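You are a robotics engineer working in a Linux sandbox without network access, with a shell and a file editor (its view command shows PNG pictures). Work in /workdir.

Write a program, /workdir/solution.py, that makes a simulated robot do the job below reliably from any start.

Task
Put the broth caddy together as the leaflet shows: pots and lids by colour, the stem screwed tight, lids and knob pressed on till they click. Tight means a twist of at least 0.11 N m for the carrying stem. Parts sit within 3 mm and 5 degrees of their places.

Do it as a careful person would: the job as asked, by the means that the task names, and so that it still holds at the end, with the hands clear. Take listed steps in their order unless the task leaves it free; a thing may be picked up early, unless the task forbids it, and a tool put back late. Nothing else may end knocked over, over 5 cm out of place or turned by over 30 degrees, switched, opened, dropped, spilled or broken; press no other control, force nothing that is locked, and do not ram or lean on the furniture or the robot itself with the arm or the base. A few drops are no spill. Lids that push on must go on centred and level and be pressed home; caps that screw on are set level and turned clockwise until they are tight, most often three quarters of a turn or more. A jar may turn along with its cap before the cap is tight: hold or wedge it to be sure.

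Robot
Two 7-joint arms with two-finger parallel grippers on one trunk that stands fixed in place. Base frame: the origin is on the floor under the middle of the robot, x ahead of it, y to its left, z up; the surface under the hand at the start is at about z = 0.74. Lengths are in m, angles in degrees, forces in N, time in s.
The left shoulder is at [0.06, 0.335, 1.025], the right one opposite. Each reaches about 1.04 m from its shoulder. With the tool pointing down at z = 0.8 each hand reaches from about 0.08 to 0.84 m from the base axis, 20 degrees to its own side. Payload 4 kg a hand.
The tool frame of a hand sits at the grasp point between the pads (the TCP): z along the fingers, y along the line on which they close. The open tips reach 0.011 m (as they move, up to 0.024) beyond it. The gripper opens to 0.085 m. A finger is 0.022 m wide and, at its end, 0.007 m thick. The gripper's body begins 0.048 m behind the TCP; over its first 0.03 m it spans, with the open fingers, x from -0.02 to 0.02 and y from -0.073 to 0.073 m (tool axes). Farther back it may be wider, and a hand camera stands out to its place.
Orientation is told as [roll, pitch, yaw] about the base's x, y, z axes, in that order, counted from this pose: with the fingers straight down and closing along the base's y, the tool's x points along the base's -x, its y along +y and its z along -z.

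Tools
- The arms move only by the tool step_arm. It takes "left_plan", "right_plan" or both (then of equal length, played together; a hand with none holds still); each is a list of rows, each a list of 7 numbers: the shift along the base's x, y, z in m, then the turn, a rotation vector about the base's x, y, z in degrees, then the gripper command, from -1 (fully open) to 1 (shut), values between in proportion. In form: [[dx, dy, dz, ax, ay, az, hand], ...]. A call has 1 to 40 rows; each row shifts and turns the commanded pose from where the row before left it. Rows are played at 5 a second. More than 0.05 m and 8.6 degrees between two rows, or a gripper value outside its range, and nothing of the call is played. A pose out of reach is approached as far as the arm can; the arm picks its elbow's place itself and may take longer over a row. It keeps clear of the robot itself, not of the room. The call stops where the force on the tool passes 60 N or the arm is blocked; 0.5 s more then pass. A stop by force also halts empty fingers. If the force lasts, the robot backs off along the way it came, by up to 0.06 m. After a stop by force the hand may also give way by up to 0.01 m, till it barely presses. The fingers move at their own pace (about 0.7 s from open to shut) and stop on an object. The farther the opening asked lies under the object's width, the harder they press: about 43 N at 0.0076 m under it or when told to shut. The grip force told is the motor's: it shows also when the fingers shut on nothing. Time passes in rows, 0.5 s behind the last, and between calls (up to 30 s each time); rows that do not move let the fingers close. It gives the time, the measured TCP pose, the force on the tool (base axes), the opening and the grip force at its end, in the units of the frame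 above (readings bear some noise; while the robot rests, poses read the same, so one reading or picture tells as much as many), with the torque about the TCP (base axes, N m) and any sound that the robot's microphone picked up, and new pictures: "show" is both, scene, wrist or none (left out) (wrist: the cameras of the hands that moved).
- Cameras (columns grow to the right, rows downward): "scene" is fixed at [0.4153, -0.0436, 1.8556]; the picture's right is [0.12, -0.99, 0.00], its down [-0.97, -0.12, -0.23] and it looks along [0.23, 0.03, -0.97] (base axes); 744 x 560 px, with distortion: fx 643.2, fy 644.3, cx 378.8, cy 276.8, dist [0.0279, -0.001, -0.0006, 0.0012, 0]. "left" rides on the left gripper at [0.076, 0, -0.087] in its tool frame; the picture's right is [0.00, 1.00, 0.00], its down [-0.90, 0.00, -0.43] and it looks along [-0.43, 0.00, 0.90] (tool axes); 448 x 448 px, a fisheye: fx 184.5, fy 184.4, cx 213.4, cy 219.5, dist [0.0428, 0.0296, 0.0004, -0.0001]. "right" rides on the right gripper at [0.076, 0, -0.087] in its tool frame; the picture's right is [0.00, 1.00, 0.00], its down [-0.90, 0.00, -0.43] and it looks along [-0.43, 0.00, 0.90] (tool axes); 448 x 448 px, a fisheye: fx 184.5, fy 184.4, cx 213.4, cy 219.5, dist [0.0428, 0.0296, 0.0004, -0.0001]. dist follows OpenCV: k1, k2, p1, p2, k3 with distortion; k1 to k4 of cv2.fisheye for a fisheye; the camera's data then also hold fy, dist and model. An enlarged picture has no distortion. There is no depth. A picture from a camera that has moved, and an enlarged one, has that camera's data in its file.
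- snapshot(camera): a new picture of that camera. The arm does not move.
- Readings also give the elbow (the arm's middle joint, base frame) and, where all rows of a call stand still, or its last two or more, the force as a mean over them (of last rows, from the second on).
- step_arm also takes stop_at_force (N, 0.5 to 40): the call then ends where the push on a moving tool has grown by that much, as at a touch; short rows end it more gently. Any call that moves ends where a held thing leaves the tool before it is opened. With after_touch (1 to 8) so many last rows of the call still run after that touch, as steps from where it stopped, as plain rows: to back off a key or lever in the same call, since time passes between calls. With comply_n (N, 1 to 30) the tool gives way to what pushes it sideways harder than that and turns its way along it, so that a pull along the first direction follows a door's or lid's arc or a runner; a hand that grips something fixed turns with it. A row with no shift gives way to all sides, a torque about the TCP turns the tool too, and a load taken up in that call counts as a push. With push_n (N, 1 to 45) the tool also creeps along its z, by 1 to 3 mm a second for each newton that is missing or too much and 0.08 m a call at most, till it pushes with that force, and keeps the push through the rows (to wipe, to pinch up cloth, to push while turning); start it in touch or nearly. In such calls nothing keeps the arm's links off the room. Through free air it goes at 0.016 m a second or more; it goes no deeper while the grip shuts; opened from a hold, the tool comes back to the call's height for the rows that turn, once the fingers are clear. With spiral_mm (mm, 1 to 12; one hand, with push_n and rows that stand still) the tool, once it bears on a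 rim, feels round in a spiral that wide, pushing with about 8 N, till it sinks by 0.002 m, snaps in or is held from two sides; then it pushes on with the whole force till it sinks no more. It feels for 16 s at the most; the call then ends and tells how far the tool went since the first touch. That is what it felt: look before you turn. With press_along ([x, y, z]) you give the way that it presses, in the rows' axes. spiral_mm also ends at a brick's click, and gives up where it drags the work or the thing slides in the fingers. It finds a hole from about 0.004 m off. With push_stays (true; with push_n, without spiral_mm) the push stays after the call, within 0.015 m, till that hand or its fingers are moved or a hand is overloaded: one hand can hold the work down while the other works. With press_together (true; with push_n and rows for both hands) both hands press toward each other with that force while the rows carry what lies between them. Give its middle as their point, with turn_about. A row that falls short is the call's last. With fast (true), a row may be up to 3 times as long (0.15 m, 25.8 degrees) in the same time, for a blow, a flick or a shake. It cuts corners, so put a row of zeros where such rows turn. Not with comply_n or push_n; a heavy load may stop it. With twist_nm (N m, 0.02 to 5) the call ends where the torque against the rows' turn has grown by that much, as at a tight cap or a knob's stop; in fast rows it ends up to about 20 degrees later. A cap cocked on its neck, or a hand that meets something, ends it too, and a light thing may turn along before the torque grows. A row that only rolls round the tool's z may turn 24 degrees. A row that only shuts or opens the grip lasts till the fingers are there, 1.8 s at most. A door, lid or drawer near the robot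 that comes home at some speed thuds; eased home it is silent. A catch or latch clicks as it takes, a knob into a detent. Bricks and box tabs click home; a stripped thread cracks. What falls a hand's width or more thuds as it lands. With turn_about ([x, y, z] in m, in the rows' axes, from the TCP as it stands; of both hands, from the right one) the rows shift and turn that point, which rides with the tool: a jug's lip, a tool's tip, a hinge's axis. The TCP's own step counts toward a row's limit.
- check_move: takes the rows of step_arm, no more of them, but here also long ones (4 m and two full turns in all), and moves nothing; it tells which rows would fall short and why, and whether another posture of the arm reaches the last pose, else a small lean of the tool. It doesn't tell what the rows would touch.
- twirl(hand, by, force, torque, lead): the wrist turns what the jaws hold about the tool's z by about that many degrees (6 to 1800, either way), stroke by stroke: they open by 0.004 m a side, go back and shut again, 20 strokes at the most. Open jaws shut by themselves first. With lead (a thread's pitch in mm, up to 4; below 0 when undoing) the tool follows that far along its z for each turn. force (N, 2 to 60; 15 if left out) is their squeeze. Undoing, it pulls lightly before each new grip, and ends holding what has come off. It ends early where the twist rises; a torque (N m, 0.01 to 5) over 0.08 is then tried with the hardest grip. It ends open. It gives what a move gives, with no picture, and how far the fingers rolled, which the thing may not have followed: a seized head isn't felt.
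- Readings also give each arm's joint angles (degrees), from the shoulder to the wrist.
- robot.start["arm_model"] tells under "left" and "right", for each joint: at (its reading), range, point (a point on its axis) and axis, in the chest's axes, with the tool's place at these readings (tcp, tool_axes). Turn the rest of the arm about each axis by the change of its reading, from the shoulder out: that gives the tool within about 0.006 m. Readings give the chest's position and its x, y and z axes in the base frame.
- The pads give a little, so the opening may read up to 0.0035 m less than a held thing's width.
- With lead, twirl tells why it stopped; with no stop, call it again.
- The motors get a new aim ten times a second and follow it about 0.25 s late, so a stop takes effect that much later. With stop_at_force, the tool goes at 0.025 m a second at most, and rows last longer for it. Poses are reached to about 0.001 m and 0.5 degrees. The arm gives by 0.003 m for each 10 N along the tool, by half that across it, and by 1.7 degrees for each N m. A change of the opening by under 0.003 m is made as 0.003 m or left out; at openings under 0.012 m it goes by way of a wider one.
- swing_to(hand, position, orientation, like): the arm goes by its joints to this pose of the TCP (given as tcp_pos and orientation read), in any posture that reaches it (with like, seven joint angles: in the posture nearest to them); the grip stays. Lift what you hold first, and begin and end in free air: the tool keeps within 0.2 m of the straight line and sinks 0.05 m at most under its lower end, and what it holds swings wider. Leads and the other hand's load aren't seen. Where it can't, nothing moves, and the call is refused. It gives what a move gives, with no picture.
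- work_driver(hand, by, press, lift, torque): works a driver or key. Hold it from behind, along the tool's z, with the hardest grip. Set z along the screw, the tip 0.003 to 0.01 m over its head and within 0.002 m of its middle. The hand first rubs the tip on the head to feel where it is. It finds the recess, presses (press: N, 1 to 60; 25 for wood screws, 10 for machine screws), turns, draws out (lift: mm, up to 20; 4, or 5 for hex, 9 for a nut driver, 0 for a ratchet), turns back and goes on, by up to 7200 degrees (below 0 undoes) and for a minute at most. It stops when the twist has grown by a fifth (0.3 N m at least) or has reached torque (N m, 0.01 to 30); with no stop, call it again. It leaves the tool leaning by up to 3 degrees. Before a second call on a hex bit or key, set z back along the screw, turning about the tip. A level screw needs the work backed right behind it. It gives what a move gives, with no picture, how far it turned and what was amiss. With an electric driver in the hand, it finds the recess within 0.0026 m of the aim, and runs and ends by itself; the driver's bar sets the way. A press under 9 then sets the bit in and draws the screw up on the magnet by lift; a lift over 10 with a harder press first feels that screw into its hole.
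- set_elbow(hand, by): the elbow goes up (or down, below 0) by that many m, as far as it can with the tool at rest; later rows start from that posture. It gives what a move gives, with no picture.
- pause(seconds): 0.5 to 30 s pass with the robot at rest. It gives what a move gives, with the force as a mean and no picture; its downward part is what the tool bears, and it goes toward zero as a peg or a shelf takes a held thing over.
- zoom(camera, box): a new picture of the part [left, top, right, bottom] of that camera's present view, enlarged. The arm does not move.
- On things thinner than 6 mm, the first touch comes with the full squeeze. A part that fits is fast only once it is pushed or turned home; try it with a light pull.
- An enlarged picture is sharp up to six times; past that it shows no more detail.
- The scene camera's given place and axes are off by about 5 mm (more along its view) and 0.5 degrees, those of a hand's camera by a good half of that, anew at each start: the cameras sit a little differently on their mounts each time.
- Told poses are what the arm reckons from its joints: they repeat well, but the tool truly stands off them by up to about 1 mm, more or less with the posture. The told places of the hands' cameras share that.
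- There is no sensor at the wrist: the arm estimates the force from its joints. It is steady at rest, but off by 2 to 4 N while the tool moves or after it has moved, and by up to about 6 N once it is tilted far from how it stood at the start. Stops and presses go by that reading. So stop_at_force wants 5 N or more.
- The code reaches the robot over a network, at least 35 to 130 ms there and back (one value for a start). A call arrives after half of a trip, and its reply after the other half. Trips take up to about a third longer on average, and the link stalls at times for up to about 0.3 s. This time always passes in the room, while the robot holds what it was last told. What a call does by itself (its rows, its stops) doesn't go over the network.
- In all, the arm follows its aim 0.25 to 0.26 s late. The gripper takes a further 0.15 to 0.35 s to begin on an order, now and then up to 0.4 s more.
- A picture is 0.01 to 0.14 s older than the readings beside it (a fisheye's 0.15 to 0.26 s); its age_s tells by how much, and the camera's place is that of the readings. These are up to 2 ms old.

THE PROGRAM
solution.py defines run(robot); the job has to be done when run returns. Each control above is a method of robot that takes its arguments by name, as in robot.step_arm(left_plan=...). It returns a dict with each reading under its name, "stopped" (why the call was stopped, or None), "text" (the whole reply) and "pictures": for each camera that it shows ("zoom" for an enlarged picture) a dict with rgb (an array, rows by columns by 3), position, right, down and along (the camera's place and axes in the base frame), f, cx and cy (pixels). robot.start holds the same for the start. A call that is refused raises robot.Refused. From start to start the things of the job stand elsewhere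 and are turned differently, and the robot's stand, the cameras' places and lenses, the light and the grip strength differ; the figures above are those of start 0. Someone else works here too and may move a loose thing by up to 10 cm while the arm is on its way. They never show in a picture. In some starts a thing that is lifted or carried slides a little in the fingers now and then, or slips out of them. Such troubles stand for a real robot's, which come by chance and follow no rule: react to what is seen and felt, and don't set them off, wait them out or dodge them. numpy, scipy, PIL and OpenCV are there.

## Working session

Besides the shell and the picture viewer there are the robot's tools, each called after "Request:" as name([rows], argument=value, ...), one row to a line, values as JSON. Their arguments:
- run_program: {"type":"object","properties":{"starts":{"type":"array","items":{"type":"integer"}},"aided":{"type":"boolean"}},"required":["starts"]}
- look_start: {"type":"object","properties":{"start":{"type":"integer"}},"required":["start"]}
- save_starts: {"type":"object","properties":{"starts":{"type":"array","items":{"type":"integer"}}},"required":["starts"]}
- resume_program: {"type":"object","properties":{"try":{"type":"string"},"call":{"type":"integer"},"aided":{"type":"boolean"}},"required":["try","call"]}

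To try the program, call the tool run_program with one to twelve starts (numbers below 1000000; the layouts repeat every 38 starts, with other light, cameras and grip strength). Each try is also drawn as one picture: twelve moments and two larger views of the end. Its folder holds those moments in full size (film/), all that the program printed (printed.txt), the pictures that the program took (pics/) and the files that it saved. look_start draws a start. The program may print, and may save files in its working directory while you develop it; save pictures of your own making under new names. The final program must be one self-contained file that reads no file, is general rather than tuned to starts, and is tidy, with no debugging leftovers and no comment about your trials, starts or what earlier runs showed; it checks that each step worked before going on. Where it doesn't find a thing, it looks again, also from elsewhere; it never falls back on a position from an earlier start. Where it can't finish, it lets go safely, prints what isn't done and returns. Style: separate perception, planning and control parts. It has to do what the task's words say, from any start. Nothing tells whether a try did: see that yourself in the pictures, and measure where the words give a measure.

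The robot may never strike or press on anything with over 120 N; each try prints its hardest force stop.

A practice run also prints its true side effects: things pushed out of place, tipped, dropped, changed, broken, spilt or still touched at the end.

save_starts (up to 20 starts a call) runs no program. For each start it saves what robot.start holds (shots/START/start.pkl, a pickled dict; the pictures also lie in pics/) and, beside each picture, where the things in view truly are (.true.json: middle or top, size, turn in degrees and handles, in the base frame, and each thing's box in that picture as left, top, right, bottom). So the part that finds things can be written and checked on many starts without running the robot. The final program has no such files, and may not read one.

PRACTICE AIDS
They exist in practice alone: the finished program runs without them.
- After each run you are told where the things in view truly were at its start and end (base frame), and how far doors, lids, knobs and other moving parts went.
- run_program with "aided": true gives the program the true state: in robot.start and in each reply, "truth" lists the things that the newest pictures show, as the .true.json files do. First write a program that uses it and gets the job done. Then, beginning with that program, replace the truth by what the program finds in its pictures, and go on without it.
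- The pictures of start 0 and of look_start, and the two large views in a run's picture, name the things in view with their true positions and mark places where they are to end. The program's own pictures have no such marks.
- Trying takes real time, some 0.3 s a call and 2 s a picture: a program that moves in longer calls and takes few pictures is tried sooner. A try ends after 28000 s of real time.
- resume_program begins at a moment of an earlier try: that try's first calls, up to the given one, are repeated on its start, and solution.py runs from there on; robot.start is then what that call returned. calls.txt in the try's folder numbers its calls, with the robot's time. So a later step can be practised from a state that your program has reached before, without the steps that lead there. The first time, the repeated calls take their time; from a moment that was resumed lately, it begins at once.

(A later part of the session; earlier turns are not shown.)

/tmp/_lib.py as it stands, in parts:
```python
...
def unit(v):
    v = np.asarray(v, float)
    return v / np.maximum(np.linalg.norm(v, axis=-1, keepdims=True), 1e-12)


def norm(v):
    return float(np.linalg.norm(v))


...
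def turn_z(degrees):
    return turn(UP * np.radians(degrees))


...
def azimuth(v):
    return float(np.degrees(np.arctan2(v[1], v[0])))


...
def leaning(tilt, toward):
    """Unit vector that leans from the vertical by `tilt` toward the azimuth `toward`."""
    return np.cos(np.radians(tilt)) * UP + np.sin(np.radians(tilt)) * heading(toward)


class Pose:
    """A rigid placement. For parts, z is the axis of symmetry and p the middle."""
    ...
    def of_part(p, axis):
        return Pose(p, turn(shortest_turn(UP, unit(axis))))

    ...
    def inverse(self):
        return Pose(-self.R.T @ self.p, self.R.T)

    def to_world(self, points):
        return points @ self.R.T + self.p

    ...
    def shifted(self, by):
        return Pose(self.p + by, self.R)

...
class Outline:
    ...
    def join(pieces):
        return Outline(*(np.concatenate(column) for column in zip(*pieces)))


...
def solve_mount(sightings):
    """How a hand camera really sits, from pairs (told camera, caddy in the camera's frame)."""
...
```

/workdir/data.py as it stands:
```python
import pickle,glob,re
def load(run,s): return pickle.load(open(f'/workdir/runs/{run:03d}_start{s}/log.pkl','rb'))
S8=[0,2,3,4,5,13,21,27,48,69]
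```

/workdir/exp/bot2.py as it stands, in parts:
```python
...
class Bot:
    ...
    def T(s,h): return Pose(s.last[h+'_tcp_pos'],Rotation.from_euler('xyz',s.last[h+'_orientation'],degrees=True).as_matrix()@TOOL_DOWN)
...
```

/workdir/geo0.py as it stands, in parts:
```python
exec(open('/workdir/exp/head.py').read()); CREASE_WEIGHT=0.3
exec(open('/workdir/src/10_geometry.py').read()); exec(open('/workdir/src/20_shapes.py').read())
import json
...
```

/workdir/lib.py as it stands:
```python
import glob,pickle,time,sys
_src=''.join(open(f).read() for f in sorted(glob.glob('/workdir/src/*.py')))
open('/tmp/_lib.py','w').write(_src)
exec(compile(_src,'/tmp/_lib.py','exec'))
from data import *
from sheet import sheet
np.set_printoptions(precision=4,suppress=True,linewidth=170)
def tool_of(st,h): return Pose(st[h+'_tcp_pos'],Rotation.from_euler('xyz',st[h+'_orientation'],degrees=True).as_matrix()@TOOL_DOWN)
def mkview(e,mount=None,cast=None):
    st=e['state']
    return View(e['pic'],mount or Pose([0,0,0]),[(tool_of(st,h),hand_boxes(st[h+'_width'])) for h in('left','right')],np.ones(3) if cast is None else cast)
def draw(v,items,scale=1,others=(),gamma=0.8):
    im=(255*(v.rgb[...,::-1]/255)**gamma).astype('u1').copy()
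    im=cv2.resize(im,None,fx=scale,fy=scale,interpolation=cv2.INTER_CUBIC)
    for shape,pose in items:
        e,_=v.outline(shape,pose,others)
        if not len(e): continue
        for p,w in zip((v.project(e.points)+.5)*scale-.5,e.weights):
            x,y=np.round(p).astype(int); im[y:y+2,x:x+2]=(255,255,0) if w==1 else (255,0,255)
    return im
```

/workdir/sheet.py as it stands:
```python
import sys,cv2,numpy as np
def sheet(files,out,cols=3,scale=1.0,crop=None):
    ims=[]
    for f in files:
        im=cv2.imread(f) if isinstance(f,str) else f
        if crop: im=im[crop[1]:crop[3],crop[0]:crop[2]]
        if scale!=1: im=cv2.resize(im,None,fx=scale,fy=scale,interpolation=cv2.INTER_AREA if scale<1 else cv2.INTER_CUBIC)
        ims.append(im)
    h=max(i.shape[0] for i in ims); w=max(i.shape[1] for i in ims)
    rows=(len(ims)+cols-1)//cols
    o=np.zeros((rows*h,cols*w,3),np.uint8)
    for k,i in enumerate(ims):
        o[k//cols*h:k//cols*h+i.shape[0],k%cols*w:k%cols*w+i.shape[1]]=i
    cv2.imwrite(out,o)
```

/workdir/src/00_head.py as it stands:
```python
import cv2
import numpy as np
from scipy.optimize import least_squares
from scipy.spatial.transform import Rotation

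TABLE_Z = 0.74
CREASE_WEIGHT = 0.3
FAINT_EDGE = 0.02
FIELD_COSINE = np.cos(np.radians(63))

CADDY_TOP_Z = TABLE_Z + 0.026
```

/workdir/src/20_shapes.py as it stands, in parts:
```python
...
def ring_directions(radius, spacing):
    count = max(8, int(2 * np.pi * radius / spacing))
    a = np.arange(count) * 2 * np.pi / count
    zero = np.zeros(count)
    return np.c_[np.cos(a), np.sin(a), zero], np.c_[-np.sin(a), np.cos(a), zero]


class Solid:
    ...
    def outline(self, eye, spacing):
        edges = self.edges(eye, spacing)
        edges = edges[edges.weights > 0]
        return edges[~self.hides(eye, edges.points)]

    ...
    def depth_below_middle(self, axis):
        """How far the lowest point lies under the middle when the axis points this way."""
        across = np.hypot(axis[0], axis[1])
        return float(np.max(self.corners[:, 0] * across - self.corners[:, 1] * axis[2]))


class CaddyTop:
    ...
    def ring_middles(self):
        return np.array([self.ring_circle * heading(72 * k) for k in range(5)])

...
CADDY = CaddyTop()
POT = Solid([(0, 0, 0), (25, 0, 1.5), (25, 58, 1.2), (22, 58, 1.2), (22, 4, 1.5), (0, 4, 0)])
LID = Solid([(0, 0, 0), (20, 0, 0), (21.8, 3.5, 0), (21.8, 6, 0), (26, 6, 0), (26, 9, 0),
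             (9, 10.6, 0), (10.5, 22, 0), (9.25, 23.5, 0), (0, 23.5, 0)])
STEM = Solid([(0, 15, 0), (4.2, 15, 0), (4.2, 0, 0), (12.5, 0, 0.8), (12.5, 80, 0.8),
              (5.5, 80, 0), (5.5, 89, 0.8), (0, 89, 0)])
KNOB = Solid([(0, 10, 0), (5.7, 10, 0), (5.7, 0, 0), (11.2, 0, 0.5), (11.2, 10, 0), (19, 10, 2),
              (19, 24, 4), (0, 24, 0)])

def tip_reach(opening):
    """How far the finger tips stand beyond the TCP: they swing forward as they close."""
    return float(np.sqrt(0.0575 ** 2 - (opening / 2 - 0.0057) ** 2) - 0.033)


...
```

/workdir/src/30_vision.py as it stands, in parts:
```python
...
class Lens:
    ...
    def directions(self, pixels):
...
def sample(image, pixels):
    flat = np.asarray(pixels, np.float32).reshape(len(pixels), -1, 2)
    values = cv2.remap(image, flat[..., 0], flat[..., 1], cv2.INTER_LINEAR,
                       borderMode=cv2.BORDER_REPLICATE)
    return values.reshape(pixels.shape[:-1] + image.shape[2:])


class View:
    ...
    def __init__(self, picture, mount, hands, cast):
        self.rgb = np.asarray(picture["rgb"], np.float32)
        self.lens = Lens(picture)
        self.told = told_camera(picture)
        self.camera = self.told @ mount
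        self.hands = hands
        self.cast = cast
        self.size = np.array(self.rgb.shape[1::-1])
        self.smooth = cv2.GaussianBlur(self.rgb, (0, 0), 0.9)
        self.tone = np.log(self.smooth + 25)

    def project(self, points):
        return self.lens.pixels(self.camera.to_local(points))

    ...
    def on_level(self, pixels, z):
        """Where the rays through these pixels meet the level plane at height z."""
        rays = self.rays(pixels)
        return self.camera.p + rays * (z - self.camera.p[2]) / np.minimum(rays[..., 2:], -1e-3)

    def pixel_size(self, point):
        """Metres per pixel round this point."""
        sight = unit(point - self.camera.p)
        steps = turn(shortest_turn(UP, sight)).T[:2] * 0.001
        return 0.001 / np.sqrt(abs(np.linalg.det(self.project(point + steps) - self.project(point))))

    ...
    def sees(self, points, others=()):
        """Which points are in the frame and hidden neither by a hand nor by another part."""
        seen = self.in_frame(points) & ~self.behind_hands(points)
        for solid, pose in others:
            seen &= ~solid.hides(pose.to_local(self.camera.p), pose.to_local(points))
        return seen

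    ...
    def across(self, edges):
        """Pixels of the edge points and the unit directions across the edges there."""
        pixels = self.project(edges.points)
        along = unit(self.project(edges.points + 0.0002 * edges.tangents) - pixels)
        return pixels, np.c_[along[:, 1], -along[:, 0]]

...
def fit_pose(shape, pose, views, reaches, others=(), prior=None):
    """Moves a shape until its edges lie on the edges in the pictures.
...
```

View /workdir/pics/a.png

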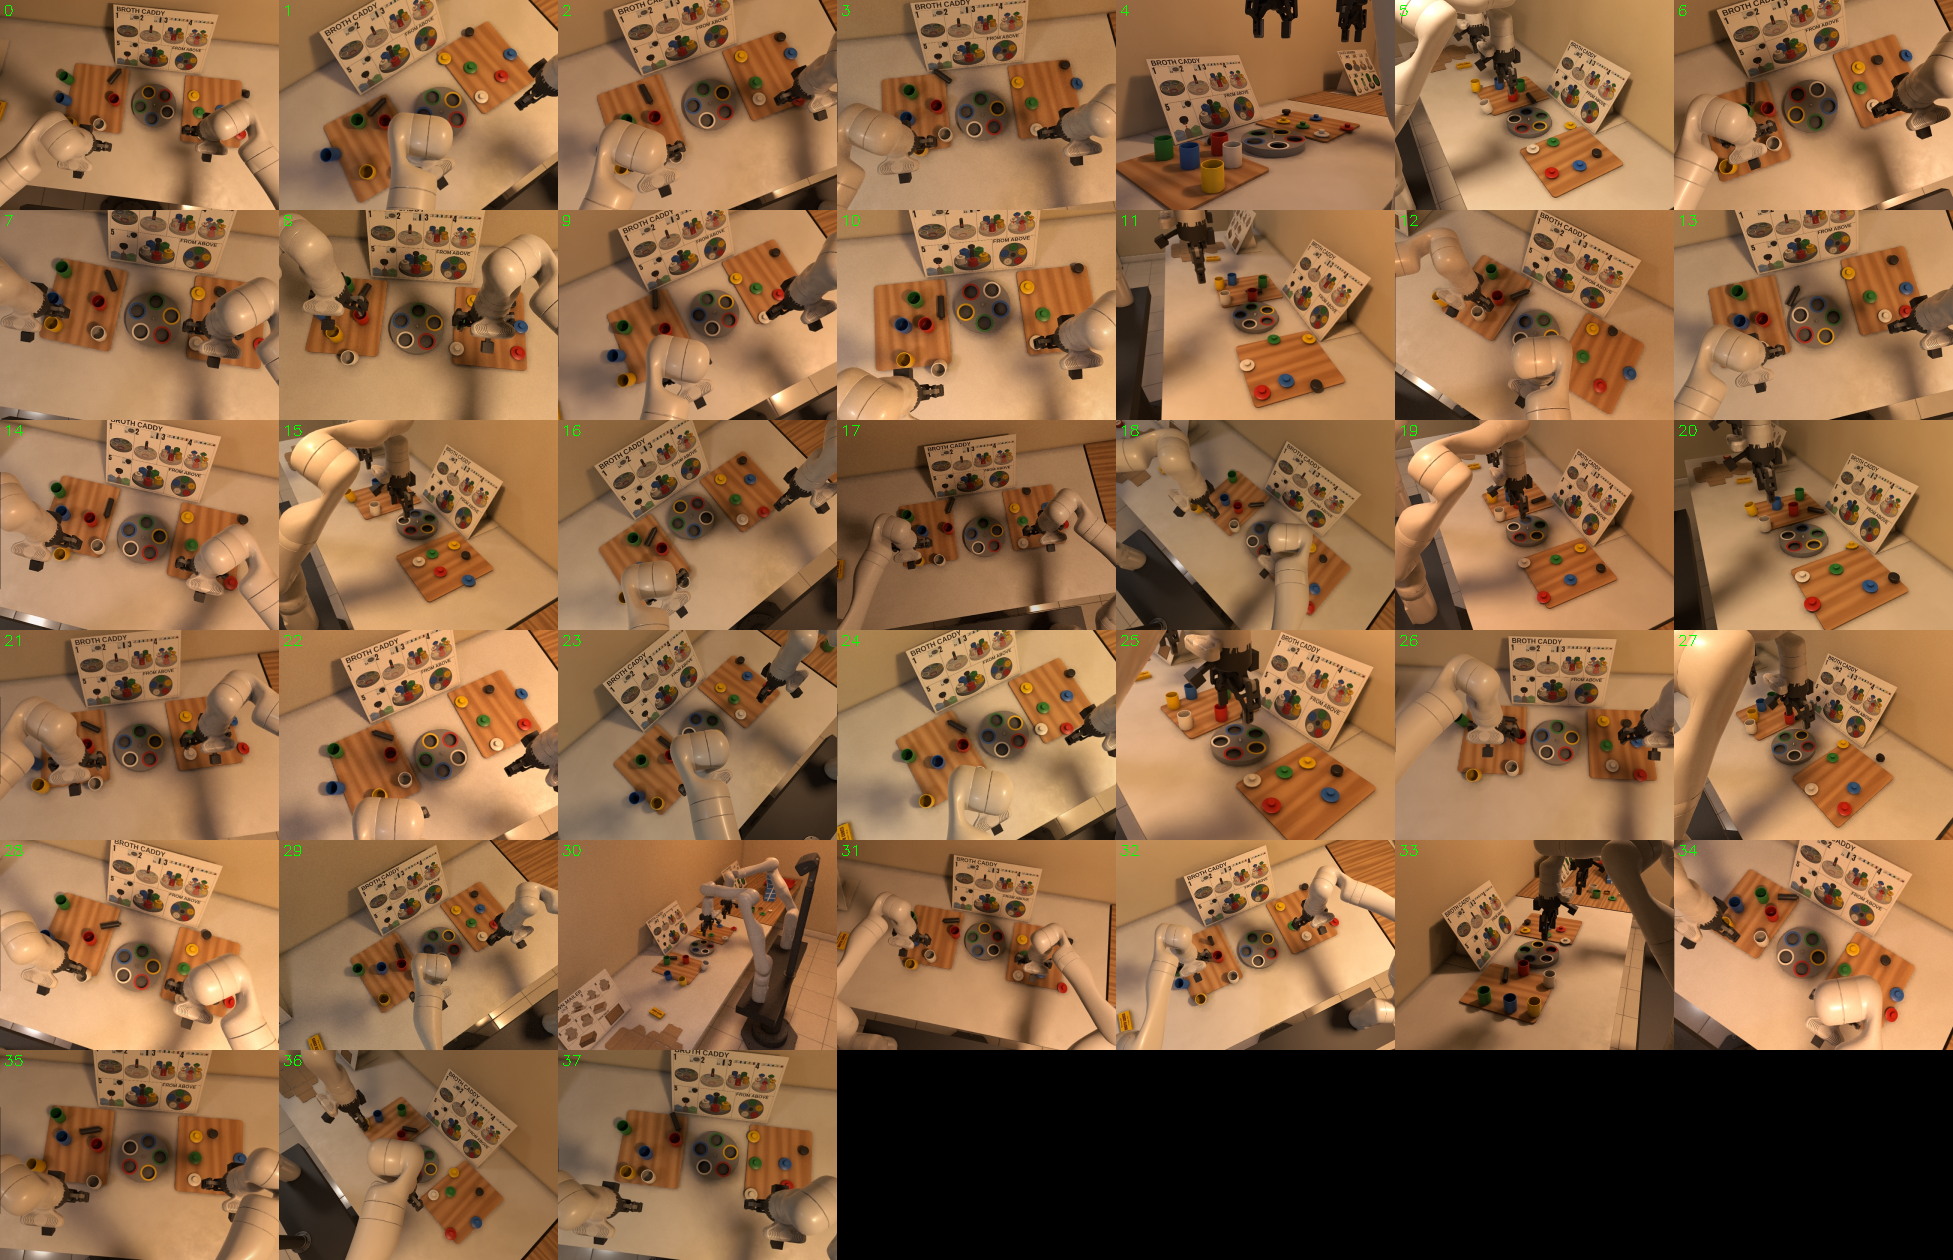

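```bash
cd /workdir && cat > src/35_finders.py <<'E'
# ======================================================================================
# Perception: colours, and the search for the caddy and the parts
# ======================================================================================


def ramp(x, none, full):
    return np.clip((x - none) / (full - none), 0, 1)


def chroma(rgb, cast):
    """Redness, yellowness and brightness, freed of the camera's colour cast."""
    r, g, b = np.moveaxis((rgb + 2) / cast, -1, 0)
    total = r + g + b
    return (r - g) / total, (r + g - 2 * b) / total, total / 3


def colour_cast(picture):
    """The tint of light and camera, from the least yellow of the bright pixels: the table."""
    rgb = cv2.GaussianBlur(np.asarray(picture["rgb"], np.float32), (0, 0), 1.5).reshape(-1, 3)
    rgb = rgb[(rgb[:, 1] > 0.6 * np.percentile(rgb[:, 1], 85)) & (rgb.max(axis=1) < 250)]
    tints = rgb / rgb.mean(axis=1, keepdims=True)
    return np.median(tints[tints[:, 2] > np.percentile(tints[:, 2], 60)], axis=0)


def colour_maps(view):
    """For each colour, how well every pixel of the view fits it (0 to 1)."""
    red, yellow, bright = chroma(cv2.GaussianBlur(view.rgb, (0, 0), 1.2), view.cast)
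    lit = ramp(bright / np.percentile(bright, 80), 0.05, 0.15)
    maps = {"red": lit * ramp(red - 0.3 * yellow, 0.06, 0.15),
            "yellow": lit * ramp(yellow - 0.8 * red, 0.42, 0.55) * ramp(red, -0.1, -0.02),
            "green": lit * ramp(red, -0.08, -0.16) * ramp(yellow, -0.15, 0.05),
            "blue": lit * ramp(yellow, -0.2, -0.4)}
    plain = 1 - np.max(list(maps.values()), axis=0)
    maps["black"] = plain * ramp(bright / np.percentile(bright, 80), 0.45, 0.3)
    maps["wood"] = plain * ramp(yellow, 0.17, 0.27) * (1 - maps["black"])
    maps["white"] = plain * ramp(yellow, 0.3, 0.2)
    return {name: image.astype(np.float32) for name, image in maps.items()}


def doubled(directions):
    """Directions with their angle doubled, so that opposite ones agree."""
    x, y = directions[..., 0], directions[..., 1]
    return np.stack([x * x - y * y, 2 * x * y], axis=-1)


def edge_field(tone, blur):
    """Per pixel, the doubled direction of the edge there, as long as the edge is clear."""
    soft = cv2.GaussianBlur(tone, (0, 0), blur)
    slopes = np.stack([cv2.Sobel(soft, cv2.CV_32F, *order, scale=blur / 8)
                       for order in ((1, 0), (0, 1))], axis=-1)
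    field = doubled(slopes).sum(axis=2)
    field /= np.linalg.norm(field, axis=-1, keepdims=True) + 0.035 ** 2
    return cv2.GaussianBlur(field, (0, 0), blur)


class Plan:
    """A level grid over the work area, onto which a view can be laid as if seen from above."""

    def __init__(self, view, z, middle, half):
        xs, ys = (np.arange(m - h, m + h, PLAN_CELL) for m, h in zip(middle, half))
        self.points = np.stack(np.broadcast_arrays(xs[None], ys[:, None], z), axis=-1)
        self.pixels = view.project(self.points)
        coarse = self.points[::3, ::3]
        seen = view.sees(coarse.reshape(-1, 3)).reshape(coarse.shape[:2]).astype(np.uint8)
        seen = cv2.erode(seen, np.ones((3, 3), np.uint8))
        self.seen = cv2.resize(seen, (len(xs), len(ys))).astype(np.float32)
        self.edges = edge_field(sample(view.tone, self.pixels), 0.9) * self.seen[..., None]

    def lay(self, image):
        return sample(image, self.pixels) * self.seen

    def peaks(self, score, apart, count):
        score, found = score.copy(), []
        while len(found) < count and score.max() > 0:
            found.append(self.points.reshape(-1, 3)[np.argmax(score)])
            score[np.linalg.norm(self.points - found[-1], axis=2) < apart] = 0
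        return found

    def ring_response(self, radius):
        """At each cell, how much of a circle of this radius round it shows as an edge."""
        reach = int(radius / PLAN_CELL) + 2
        offsets = np.stack(np.meshgrid(*[np.arange(-reach, reach + 1.0)] * 2), axis=-1)
        band = np.exp(-0.5 * (np.linalg.norm(offsets, axis=2) - radius / PLAN_CELL) ** 2)
        kernel = doubled(unit(offsets)) * (band / band.sum())[..., None]
        return sum(cv2.filter2D(self.edges[..., i], -1, kernel[..., i],
                                borderType=cv2.BORDER_CONSTANT) for i in (0, 1))

    def roundness(self, size):
        """High where edges of all directions meet within about this size."""
        blur = size / PLAN_CELL
        amount = cv2.GaussianBlur(np.linalg.norm(self.edges, axis=2), (0, 0), blur)
        return amount - np.linalg.norm(cv2.GaussianBlur(self.edges, (0, 0), blur), axis=2)


def standing_on_table(pose):
    return np.r_[(pose.p[2] - CADDY_TOP_Z) / 0.002, pose.axis[:2] / np.radians(0.5)]


def search_caddy(view):
    """The likeliest pose of the caddy, from its five rings; which ring is first stays open."""
    plan = Plan(view, CADDY_TOP_Z, *WORK_AREA)
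    rings = np.maximum(plan.ring_response(CADDY.ring_outer), 0)
    rings = np.sqrt(rings * np.maximum(plan.ring_response(CADDY.ring_inner), 0.3 * rings))
    best = (-1.0, None)
    for yaw in range(0, 72, 2):
        shifts = CADDY.ring_middles() @ turn_z(yaw).T / PLAN_CELL
        score = sum(cv2.warpAffine(rings, np.array([[1, 0, -x], [0, 1, -y]]), rings.shape[::-1])
                    for x, y, _ in shifts)
        if score.max() > best[0]:
            best = (score.max(), Pose(plan.points.reshape(-1, 3)[np.argmax(score)], turn_z(yaw)))
    return best[1]


def ring_colours(view, caddy, others=()):
    """For each ring (rows) and each of COLOURS (columns), how well they match in this view."""
    band = ring_directions(1.0, 0.15)[0] * (CADDY.ring_inner + CADDY.ring_outer) / 2
    table = np.zeros((5, len(COLOURS)))
    for k, middle in enumerate(CADDY.ring_middles()):
        points = caddy.to_world(middle + band)
        points = points[view.sees(points, others)]
        if len(points) > 5:
            table[k] = [sample(view.colours[c], view.project(points)).mean() for c in COLOURS]
    return table


def lowest_point(shape, pose):
    return pose.p[2] - shape.depth_below_middle(pose.axis)


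def colour_share(view, shape, pose, colour):
    """How much of the shape's picture has this colour."""
    edges, _ = view.outline(shape, pose)
    if len(edges) < 6:
        return 0.0
    inner = np.concatenate([pose.p + (edges.points - pose.p) * k for k in (0.5, 0.8)])
    return float(sample(view.colours[colour], view.project(inner)).mean())


def likely_spots(view, colour, middle, half):
    """Places where something round of this colour shows."""
    plan = Plan(view, BOARD_Z + 0.015, middle, half)
    tint = cv2.GaussianBlur(plan.lay(view.colours[colour]), (0, 0), 0.012 / PLAN_CELL)
    return plan.peaks((tint - 0.12) * np.sqrt(np.maximum(plan.roundness(0.015), 0)), 0.035, 12)


def try_attitudes(view, kind, spot, level, others):
    """Slides the kind's outline round a spot in each attitude; gives (score, pose), best first."""
    field = edge_field(view.tone, max(0.7, 0.001 / view.pixel_size(spot)))
    steps = np.arange(-0.024, 0.025, 0.002)
    shifts = np.stack(np.meshgrid(steps, steps, [0.0]), axis=-1).reshape(-1, 3)
    found = []
    for axis in kind.attitudes:
        height = level + kind.shape.depth_below_middle(axis)
        pose = Pose.of_part(view.on_level(view.project(spot), height), axis)
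        edges, share = view.outline(kind.shape, pose, others, 0.004 / view.pixel_size(spot))
        if share < 0.4:
            continue
        wanted = doubled(view.across(edges)[1]) * (edges.weights / edges.weights.sum())[:, None]
        scores = np.sum(sample(field, view.project(edges.points + shifts[:, None])) * wanted, axis=(1, 2))
        found.append((scores.max(), pose.shifted(shifts[np.argmax(scores)])))
    return sorted(found, key=lambda pair: -pair[0])


def search_part(view, kind, colour, spots, level=RESTING_Z, others=()):
    """The best fit of a resting part near any of the spots, or None."""
    def resting(pose):
        return np.array([(lowest_point(kind.shape, pose) - level) / 0.003])

    def merit(score, pose):
        return score * (0.25 + colour_share(view, kind.shape, pose, colour))

    guesses = [pair for spot in spots for pair in try_attitudes(view, kind, spot, level, others)[:6]]
    guesses.sort(key=lambda pair: -merit(*pair))
    fits = [fit_pose(kind.shape, pose, [view], FIT_PASSES, others, resting) for _, pose in guesses[:7]]
    fits = [fit for fit in fits if colour_share(view, kind.shape, fit.pose, colour) > 0.35]
    return max(fits, key=lambda fit: merit(fit.support + fit.sharp, fit.pose), default=None)


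E
python - <<'E'
s=open('/workdir/src/30_vision.py').read()
s=s.replace("""        self.tone = np.log(self.smooth + 25)
""","""        self.tone = np.log(self.smooth + 25)
        self.colours = colour_maps(self)
""")
open('/workdir/src/30_vision.py','w').write(s)
s=open('/workdir/src/00_head.py').read()
s+='''BOARD_Z = TABLE_Z + 0.008
RESTING_Z = (TABLE_Z + BOARD_Z) / 2
PLAN_CELL = 0.002
WORK_AREA = ((0.62, 0.0), (0.33, 0.66))
COLOURS = ("white", "blue", "green", "yellow", "red")
FIT_PASSES = (0.005, 0.003, 0.002, 0.001, 0.0006, 0.0006)

'''
open('/workdir/src/00_head.py','w').write(s)
s=open('/workdir/src/20_shapes.py').read()
s=s.replace('''def tip_reach(''','''class Kind:
    """A sort of part: its shape and the attitudes, as (tilt, directions), in which it can rest."""

    def __init__(self, name, shape, tilts):
        self.name, self.shape = name, shape
        self.attitudes = [leaning(tilt, 360 * k / count) for tilt, count in tilts for k in range(count)]


KINDS = {"pot": Kind("pot", POT, [(0, 1), (16, 8), (90, 18), (180, 1)]),
         "lid": Kind("lid", LID, [(0, 1), (20, 8), (139, 12), (180, 1)]),
         "stem": Kind("stem", STEM, [(0, 1), (90, 36)]),
         "knob": Kind("knob", KNOB, [(0, 1), (20, 6), (51, 12), (90, 12), (180, 1)])}


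def tip_reach(''')
open('/workdir/src/20_shapes.py','w').write(s)
E
cat > t_find.py <<'E'
from lib import *
def name_of(k,c): return {'pot':f'{c} broth pot','lid':f'{c} pot lid','stem':'carrying stem','knob':'carrying knob'}[k]
for s in [int(a) for a in sys.argv[1:]] or S8:
    D=load(8,s)['log']; T=D[-1]['truth']; c=T['broth caddy']
    cast={e['cam']:colour_cast(e['pic']) for e in D if e['name']=='survey'}
    print('==',s,cast)
    for e in D:
        if e['name'] in('survey','caddy','caddyfish','survey2'):
            t=time.time(); v=mkview(e,cast=cast[e['cam']]); P=search_caddy(v); f=fit_pose(CADDY,P,[v],FIT_PASSES,prior=standing_on_table)
            tab=ring_colours(v,f.pose)
            if e['name']!='caddy' or f.support<.85: print('  ',e['name'],e['cam'],(f.pose.p-c['centre'])[:2]*1e3,round((azimuth(f.pose.R[:,0])-c['yaw']-90+36)%72-36,1),'sup %.2f vis %.2f'%(f.support,f.visible),[COLOURS[i][0] for i in tab.argmax(1)],tab.max(1).round(1),'%.1fs'%(time.time()-t))
E
python t_find.py 0 2 3 48
```

```text
== 0 {'left': array([1.3149, 0.9954, 0.6897], dtype=float32), 'right': array([1.3257, 0.993 , 0.6811], dtype=float32)}
   survey left [-93.0537 427.3377] -22.8 sup 0.23 vis 0.98 ['b', 'w', 'w', 'w', 'w'] [0.6 1.  1.  0.5 0.1] 0.4s
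   survey right [-1.8347  1.2637] 0.1 sup 0.94 vis 0.56 ['y', 'w', 'b', 'w', 'r'] [1. 0. 1. 1. 1.] 0.4s
   caddyfish left [3.248 1.984] 0.0 sup 0.92 vis 1.00 ['y', 'g', 'b', 'w', 'r'] [1. 1. 1. 1. 1.] 0.4s
   survey2 left [-62.5198 381.8014] 14.5 sup 0.34 vis 1.00 ['b', 'w', 'y', 'w', 'w'] [0.6 1.  0.6 0.  0. ] 0.4s
   caddyfish right [-1.0332  1.9913] -0.0 sup 0.93 vis 1.00 ['y', 'g', 'b', 'w', 'r'] [1. 1. 1. 1. 1.] 0.3s
   survey2 right [-1.5107  1.39  ] -0.0 sup 0.92 vis 0.63 ['y', 'w', 'b', 'w', 'r'] [0.5 0.  1.  1.  1. ] 0.5s
== 2 {'left': array([1.2677, 0.9861, 0.7477], dtype=float32), 'right': array([1.3002, 0.9927, 0.7079], dtype=float32)}
   survey left [ 54.1848 258.9796] 15.9 sup 0.24 vis 1.00 ['w', 'g', 'w', 'r', 'w'] [0.  0.2 0.  0.5 0.1] 0.8s
   survey right [ 2.0124 -5.8656] -0.4 sup 0.94 vis 0.63 ['g', 'w', 'w', 'r', 'y'] [1. 0. 1. 1. 1.] 0.6s
   caddyfish left [ 3.8615 -0.9009] -0.4 sup 0.95 vis 1.00 ['g', 'b', 'w', 'r', 'y'] [1.  1.  1.  0.8 0.4] 0.4s
   survey2 left [ 24.3536 253.7071] -19.1 sup 0.27 vis 1.00 ['g', 'w', 'r', 'r', 'w'] [0.4 0.  0.1 0.5 0.1] 0.4s
   caddyfish right [-2.6671  1.0446] -0.3 sup 0.95 vis 1.00 ['g', 'b', 'w', 'r', 'y'] [1.  1.  1.  1.  0.6] 0.4s
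   survey2 right [ 4.1768 -6.231 ] -0.4 sup 0.91 vis 0.68 ['g', 'w', 'w', 'r', 'y'] [1.  0.  1.  1.  0.9] 0.4s
== 3 {'left': array([1.2186, 0.9995, 0.7809], dtype=float32), 'right': array([1.2948, 0.9983, 0.7072], dtype=float32)}
   survey left [ 84.128  320.6639] -26.6 sup 0.26 vis 1.00 ['w', 'w', 'b', 'w', 'g'] [0.  0.3 0.5 0.  0.6] 0.4s
   survey right [  52.5984 -124.822 ] -28.2 sup 0.29 vis 0.98 ['w', 'w', 'w', 'g', 'y'] [1.  0.4 0.5 0.3 0.4] 0.4s
   caddyfish left [-1.3484  3.2748] -0.2 sup 0.91 vis 1.00 ['g', 'b', 'w', 'r', 'y'] [1.  1.  1.  0.9 0.4] 0.4s
   survey2 left [101.8896 264.8158] 14.0 sup 0.30 vis 1.00 ['g', 'g', 'b', 'r', 'w'] [0.4 0.  0.5 0.3 0. ] 0.4s
   caddyfish right [6.1172 3.8242] -0.3 sup 0.94 vis 1.00 ['g', 'b', 'w', 'r', 'y'] [1.  1.  1.  1.  0.7] 0.7s
   survey2 right [ -34.0966 -102.438 ] -32.0 sup 0.39 vis 0.90 ['y', 'w', 'w', 'w', 'w'] [0.6 0.5 1.  0.2 0.5] 0.7s
== 48 {'left': array([1.3446, 1.0142, 0.6423], dtype=float32), 'right': array([1.3662, 0.9965, 0.6366], dtype=float32)}
   survey left [  0.34   244.1828] 34.7 sup 0.33 vis 1.00 ['y', 'b', 'r', 'w', 'g'] [0.  0.4 0.4 0.2 0.3] 0.5s
   survey right [ 29.0229 -99.9427] -35.9 sup 0.52 vis 0.97 ['w', 'b', 'w', 'y', 'w'] [1.  1.  0.6 0.5 1. ] 0.5s
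   caddyfish left [ 0.8325 -1.0894] 0.0 sup 0.94 vis 1.00 ['r', 'y', 'g', 'b', 'w'] [1. 1. 1. 1. 1.] 0.4s
   survey2 left [-100.5635  258.4984] -16.5 sup 0.34 vis 1.00 ['b', 'w', 'y', 'w', 'r'] [0.7 0.  0.4 0.  0.5] 0.5s
   caddyfish right [0.9313 1.1932] 0.5 sup 0.93 vis 1.00 ['r', 'y', 'g', 'b', 'w'] [1. 1. 1. 1. 1.] 0.4s
   survey2 right [-4.1186  1.5064] 0.3 sup 0.92 vis 0.61 ['r', 'w', 'g', 'b', 'w'] [1. 0. 1. 1. 1.] 0.4s
```

```bash
cd /workdir && cat > t_find.py <<'E'
from lib import *
def name_of(k,c): return {'pot':f'{c} broth pot','lid':f'{c} pot lid','stem':'carrying stem','knob':'carrying knob'}[k]
M=pickle.load(open('mounts.pkl','rb'))
for s in [int(a) for a in sys.argv[1:]] or S8:
    D=load(8,s)['log']; T=D[-1]['truth']; c=T['broth caddy']
    cast={e['cam']:colour_cast(e['pic']) for e in D if e['name']=='survey'}
    for e in D:
        if e['name'] in('survey',):
            t=time.time(); v=mkview(e,cast=cast[e['cam']]); out=[]
            for k,col in ([('pot',c) for c in COLOURS]+[('stem','black')] if e['cam']=='left' else [('lid',c) for c in COLOURS]+[('knob','black')]):
                tt=T[name_of(k,col)]
                spots=likely_spots(v,col,*WORK_AREA); spots=[p for p in spots if norm(p[:2]-c['centre'][:2])>.1]
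                rank=[i for i,p in enumerate(spots) if norm(p[:2]-tt['centre'][:2])<.035]
                f=search_part(v,KINDS[k],col,spots[:5])
                if f is None: out.append(f'{col[:3]} NONE r{rank[:1]}'); continue
                err=norm(f.pose.p-tt['centre'])*1e3
                out.append(f"{col[:3]} r{rank[:1]} e{err:.0f} t{f.pose.tilt-tt['tilt']:.0f} s{f.support:.2f}"+(' !!!' if err>12 or abs(f.pose.tilt-tt['tilt'])>12 else ''))
            print(s,e['cam'][0],' | '.join(out),'%.0fs'%(time.time()-t),flush=True)
E
python t_find.py 0 2 3 4 5 > /tmp/o1 & python t_find.py 13 21 27 48 69 > /tmp/o2; wait; cat /tmp/o1 /tmp/o2
```

```text
0 l whi r[0] e5 t1 s0.63 | blu r[0] e7 t153 s0.75 !!! | gre r[0] e7 t161 s0.76 !!! | yel r[0] e7 t176 s0.82 !!! | red r[0] e4 t173 s0.73 !!! | bla r[2] e3 t4 s0.77 23s
0 r whi r[0] e5 t1 s0.86 | blu r[0] e6 t132 s0.65 !!! | gre r[0] e3 t4 s0.89 | yel r[0] e3 t3 s0.91 | red r[0] e4 t6 s0.81 | bla r[] e343 t5 s0.75 !!! 14s
2 l whi r[0] e368 t85 s0.69 !!! | blu r[0] e5 t160 s0.78 !!! | gre r[0] e5 t9 s0.40 | yel r[0] e4 t175 s0.74 !!! | red r[0] e4 t176 s0.61 !!! | bla r[1] e6 t-1 s0.80 10s
2 r whi r[2] e6 t3 s0.87 | blu r[0] e6 t3 s0.76 | gre r[0] e6 t6 s0.91 | yel r[0] e7 t1 s0.84 | red r[0] e6 t173 s0.70 !!! | bla r[] e206 t41 s0.60 !!! 12s
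3 l whi r[0] e4 t1 s0.76 | blu r[0] e11 t19 s0.55 !!! | gre r[0] e5 t176 s0.70 !!! | yel r[0] e5 t175 s0.79 !!! | red r[0] e4 t176 s0.67 !!! | bla r[1] e4 t-4 s0.64 12s
3 r whi r[0] e8 t5 s0.86 | blu r[0] e9 t3 s0.82 | gre r[0] e8 t5 s0.90 | yel r[0] e9 t2 s0.85 | red r[0] e8 t3 s0.79 | bla r[0] e3 t44 s0.86 !!! 13s
4 l whi r[0] e4 t178 s0.91 !!! | blu r[0] e3 t7 s0.69 | gre r[0] e5 t175 s0.65 !!! | yel r[0] e5 t173 s0.77 !!! | red r[0] e4 t176 s0.77 !!! | bla r[7] e17 t-15 s0.63 !!! 14s
4 r whi r[1] e4 t6 s0.84 | blu r[0] e5 t127 s0.64 !!! | gre r[0] e3 t4 s0.92 | yel r[0] e2 t5 s0.84 | red r[0] e5 t3 s0.85 | bla r[1] e2 t46 s0.88 !!! 13s
5 l whi r[0] e3 t82 s0.68 !!! | blu r[0] e6 t14 s0.67 !!! | gre r[0] e5 t178 s0.81 !!! | yel r[0] e5 t176 s0.84 !!! | red r[0] e3 t173 s0.72 !!! | bla r[10] e117 t-88 s0.54 !!! 10s
5 r whi r[2] e4 t5 s0.86 | blu r[0] e4 t176 s0.73 !!! | gre r[0] e3 t7 s0.88 | yel r[0] e8 t173 s0.66 !!! | red r[0] e5 t5 s0.85 | bla r[1] e6 t42 s0.84 !!! 9s
13 l whi r[1] e326 t93 s0.70 !!! | blu r[0] e4 t177 s0.71 !!! | gre r[0] e5 t179 s0.75 !!! | yel r[0] e3 t159 s0.81 !!! | red r[0] e5 t172 s0.67 !!! | bla r[5] e184 t-84 s0.69 !!! 13s
13 r whi r[1] e4 t7 s0.87 | blu r[0] e7 t133 s0.64 !!! | gre r[0] e4 t6 s0.86 | yel r[0] e5 t2 s0.83 | red r[0] e5 t4 s0.90 | bla r[0] e1 t46 s0.87 !!! 10s
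21 l whi r[0] e369 t77 s0.68 !!! | blu r[0] e4 t162 s0.80 !!! | gre r[0] e3 t176 s0.62 !!! | yel r[0] e5 t1 s0.68 | red r[0] e5 t0 s0.59 | bla r[1] e2 t-4 s0.92 15s
21 r whi r[3] e5 t4 s0.86 | blu r[0] e5 t4 s0.82 | gre r[0] e6 t3 s0.90 | yel r[0] e5 t4 s0.83 | red r[0] e11 t152 s0.77 !!! | bla r[1] e5 t33 s0.86 !!! 10s
27 l whi r[0] e357 t96 s0.68 !!! | blu r[0] e4 t13 s0.65 !!! | gre r[0] e4 t177 s0.70 !!! | yel r[0] e3 t176 s0.75 !!! | red r[0] e5 t178 s0.88 !!! | bla r[0] e10 t-3 s0.61 12s
27 r whi r[1] e7 t23 s0.63 !!! | blu r[0] e10 t137 s0.68 !!! | gre r[0] e6 t3 s0.92 | yel r[0] e7 t0 s0.93 | red r[0] e9 t170 s0.71 !!! | bla r[1] e7 t-37 s0.78 !!! 15s
48 l whi r[0] e366 t80 s0.73 !!! | blu r[0] e6 t16 s0.73 !!! | gre r[0] e4 t177 s0.81 !!! | yel r[0] e5 t177 s0.77 !!! | red r[0] e2 t174 s0.64 !!! | bla r[2] e4 t-1 s0.68 15s
48 r whi r[1] e5 t6 s0.90 | blu r[0] e6 t174 s0.68 !!! | gre r[0] e5 t4 s0.90 | yel r[0] e5 t1 s0.93 | red r[0] e5 t4 s0.83 | bla r[2] e1 t45 s0.84 !!! 12s
69 l whi r[0] e5 t21 s0.72 !!! | blu r[0] e7 t175 s0.62 !!! | gre r[0] e6 t0 s0.73 | yel r[0] e11 t77 s0.62 !!! | red r[0] e6 t1 s0.61 | bla r[2] e8 t-5 s0.91 13s
69 r whi r[0] e5 t3 s0.83 | blu r[0] e4 t5 s0.83 | gre r[0] e4 t5 s0.88 | yel r[0] e5 t2 s0.89 | red r[0] e11 t-4 s0.72 | bla r[2] e9 t-42 s0.70 !!! 9s
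```

```bash
cd /workdir && cat > geo3.py <<'E'
from geofit import *
M=pickle.load(open('mounts.pkl','rb'))
# redo mounts with the finder
for s in S8:
    D=load(8,s)['log']
    for h in ('left','right'):
        S=[]; P=None
        for e in D:
            if e['name']!='caddy' or e['cam']!=h: continue
            v=mkview(e); Q=search_caddy(v)
            if P is not None: Q=Pose(Q.p,Q.R@turn_z(72*round((azimuth(P.R[:,0])-azimuth(Q.R[:,0]))/72)))
            P=P or Q
            f=fit_pose(CADDY,Q,[v],FIT_PASSES+(.0005,)); S.append((v.told,v.camera.inverse()@f.pose))
        m,cad,worst=solve_mount(S); M[s,h]=(m.p,m.R); print(round(worst,1),end=' ')
pickle.dump(M,open('mounts.pkl','wb'))
SH={'broth pot':'pot','pot lid':'lid','stem':'stem','knob':'knob'}
out=[]; ims=[]
for s in S8:
    D=load(8,s)['log']; T=D[-1]['truth']
    for n,t in T.items():
        es=[e for e in D if e['name']==n]
        if not es: continue
        k=SH[[k for k in SH if k in n][0]]; S=KINDS[k].shape
        views=[mkview(e,Pose(*M[s,e['cam']])) for e in es]
        K=Kind(k,S,[(t['tilt'],36 if t['tilt']>40 else 8 if t['tilt'] else 1)])
        g=try_attitudes(views[0],K,np.array(t['centre']),t['centre'][2]-S.depth_below_middle(K.attitudes[0]),())
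        pr=lambda P: np.r_[(P.tilt-t['tilt'])/1.0] if t['tilt'] else P.axis[:2]/0.005
        fs=[fit_pose(S,p,views,FIT_PASSES,prior=pr) for _,p in g[:4]]
        if not fs: continue
        f=max(fs,key=lambda f:f.support+f.sharp)
        out.append((s,n,k,f.pose.p,f.pose.R,t['tilt'],f.support))
        if k in('stem','knob') and s in(0,3,4,27,21): ims+=[draw(v,[(S,f.pose)],gamma=.55) for v in views]
pickle.dump(out,open('poses.pkl','wb'))
sheet(ims,'pics/a.png',5,0.85)
E
python geo3.py
```

```text
1.7 1.1 1.8 1.3 1.7 2.1 1.7 1.4 1.8 1.6 1.1 1.4 2.5 1.7 0.9 0.9 0.8 1.5 0.8 1.4 
```

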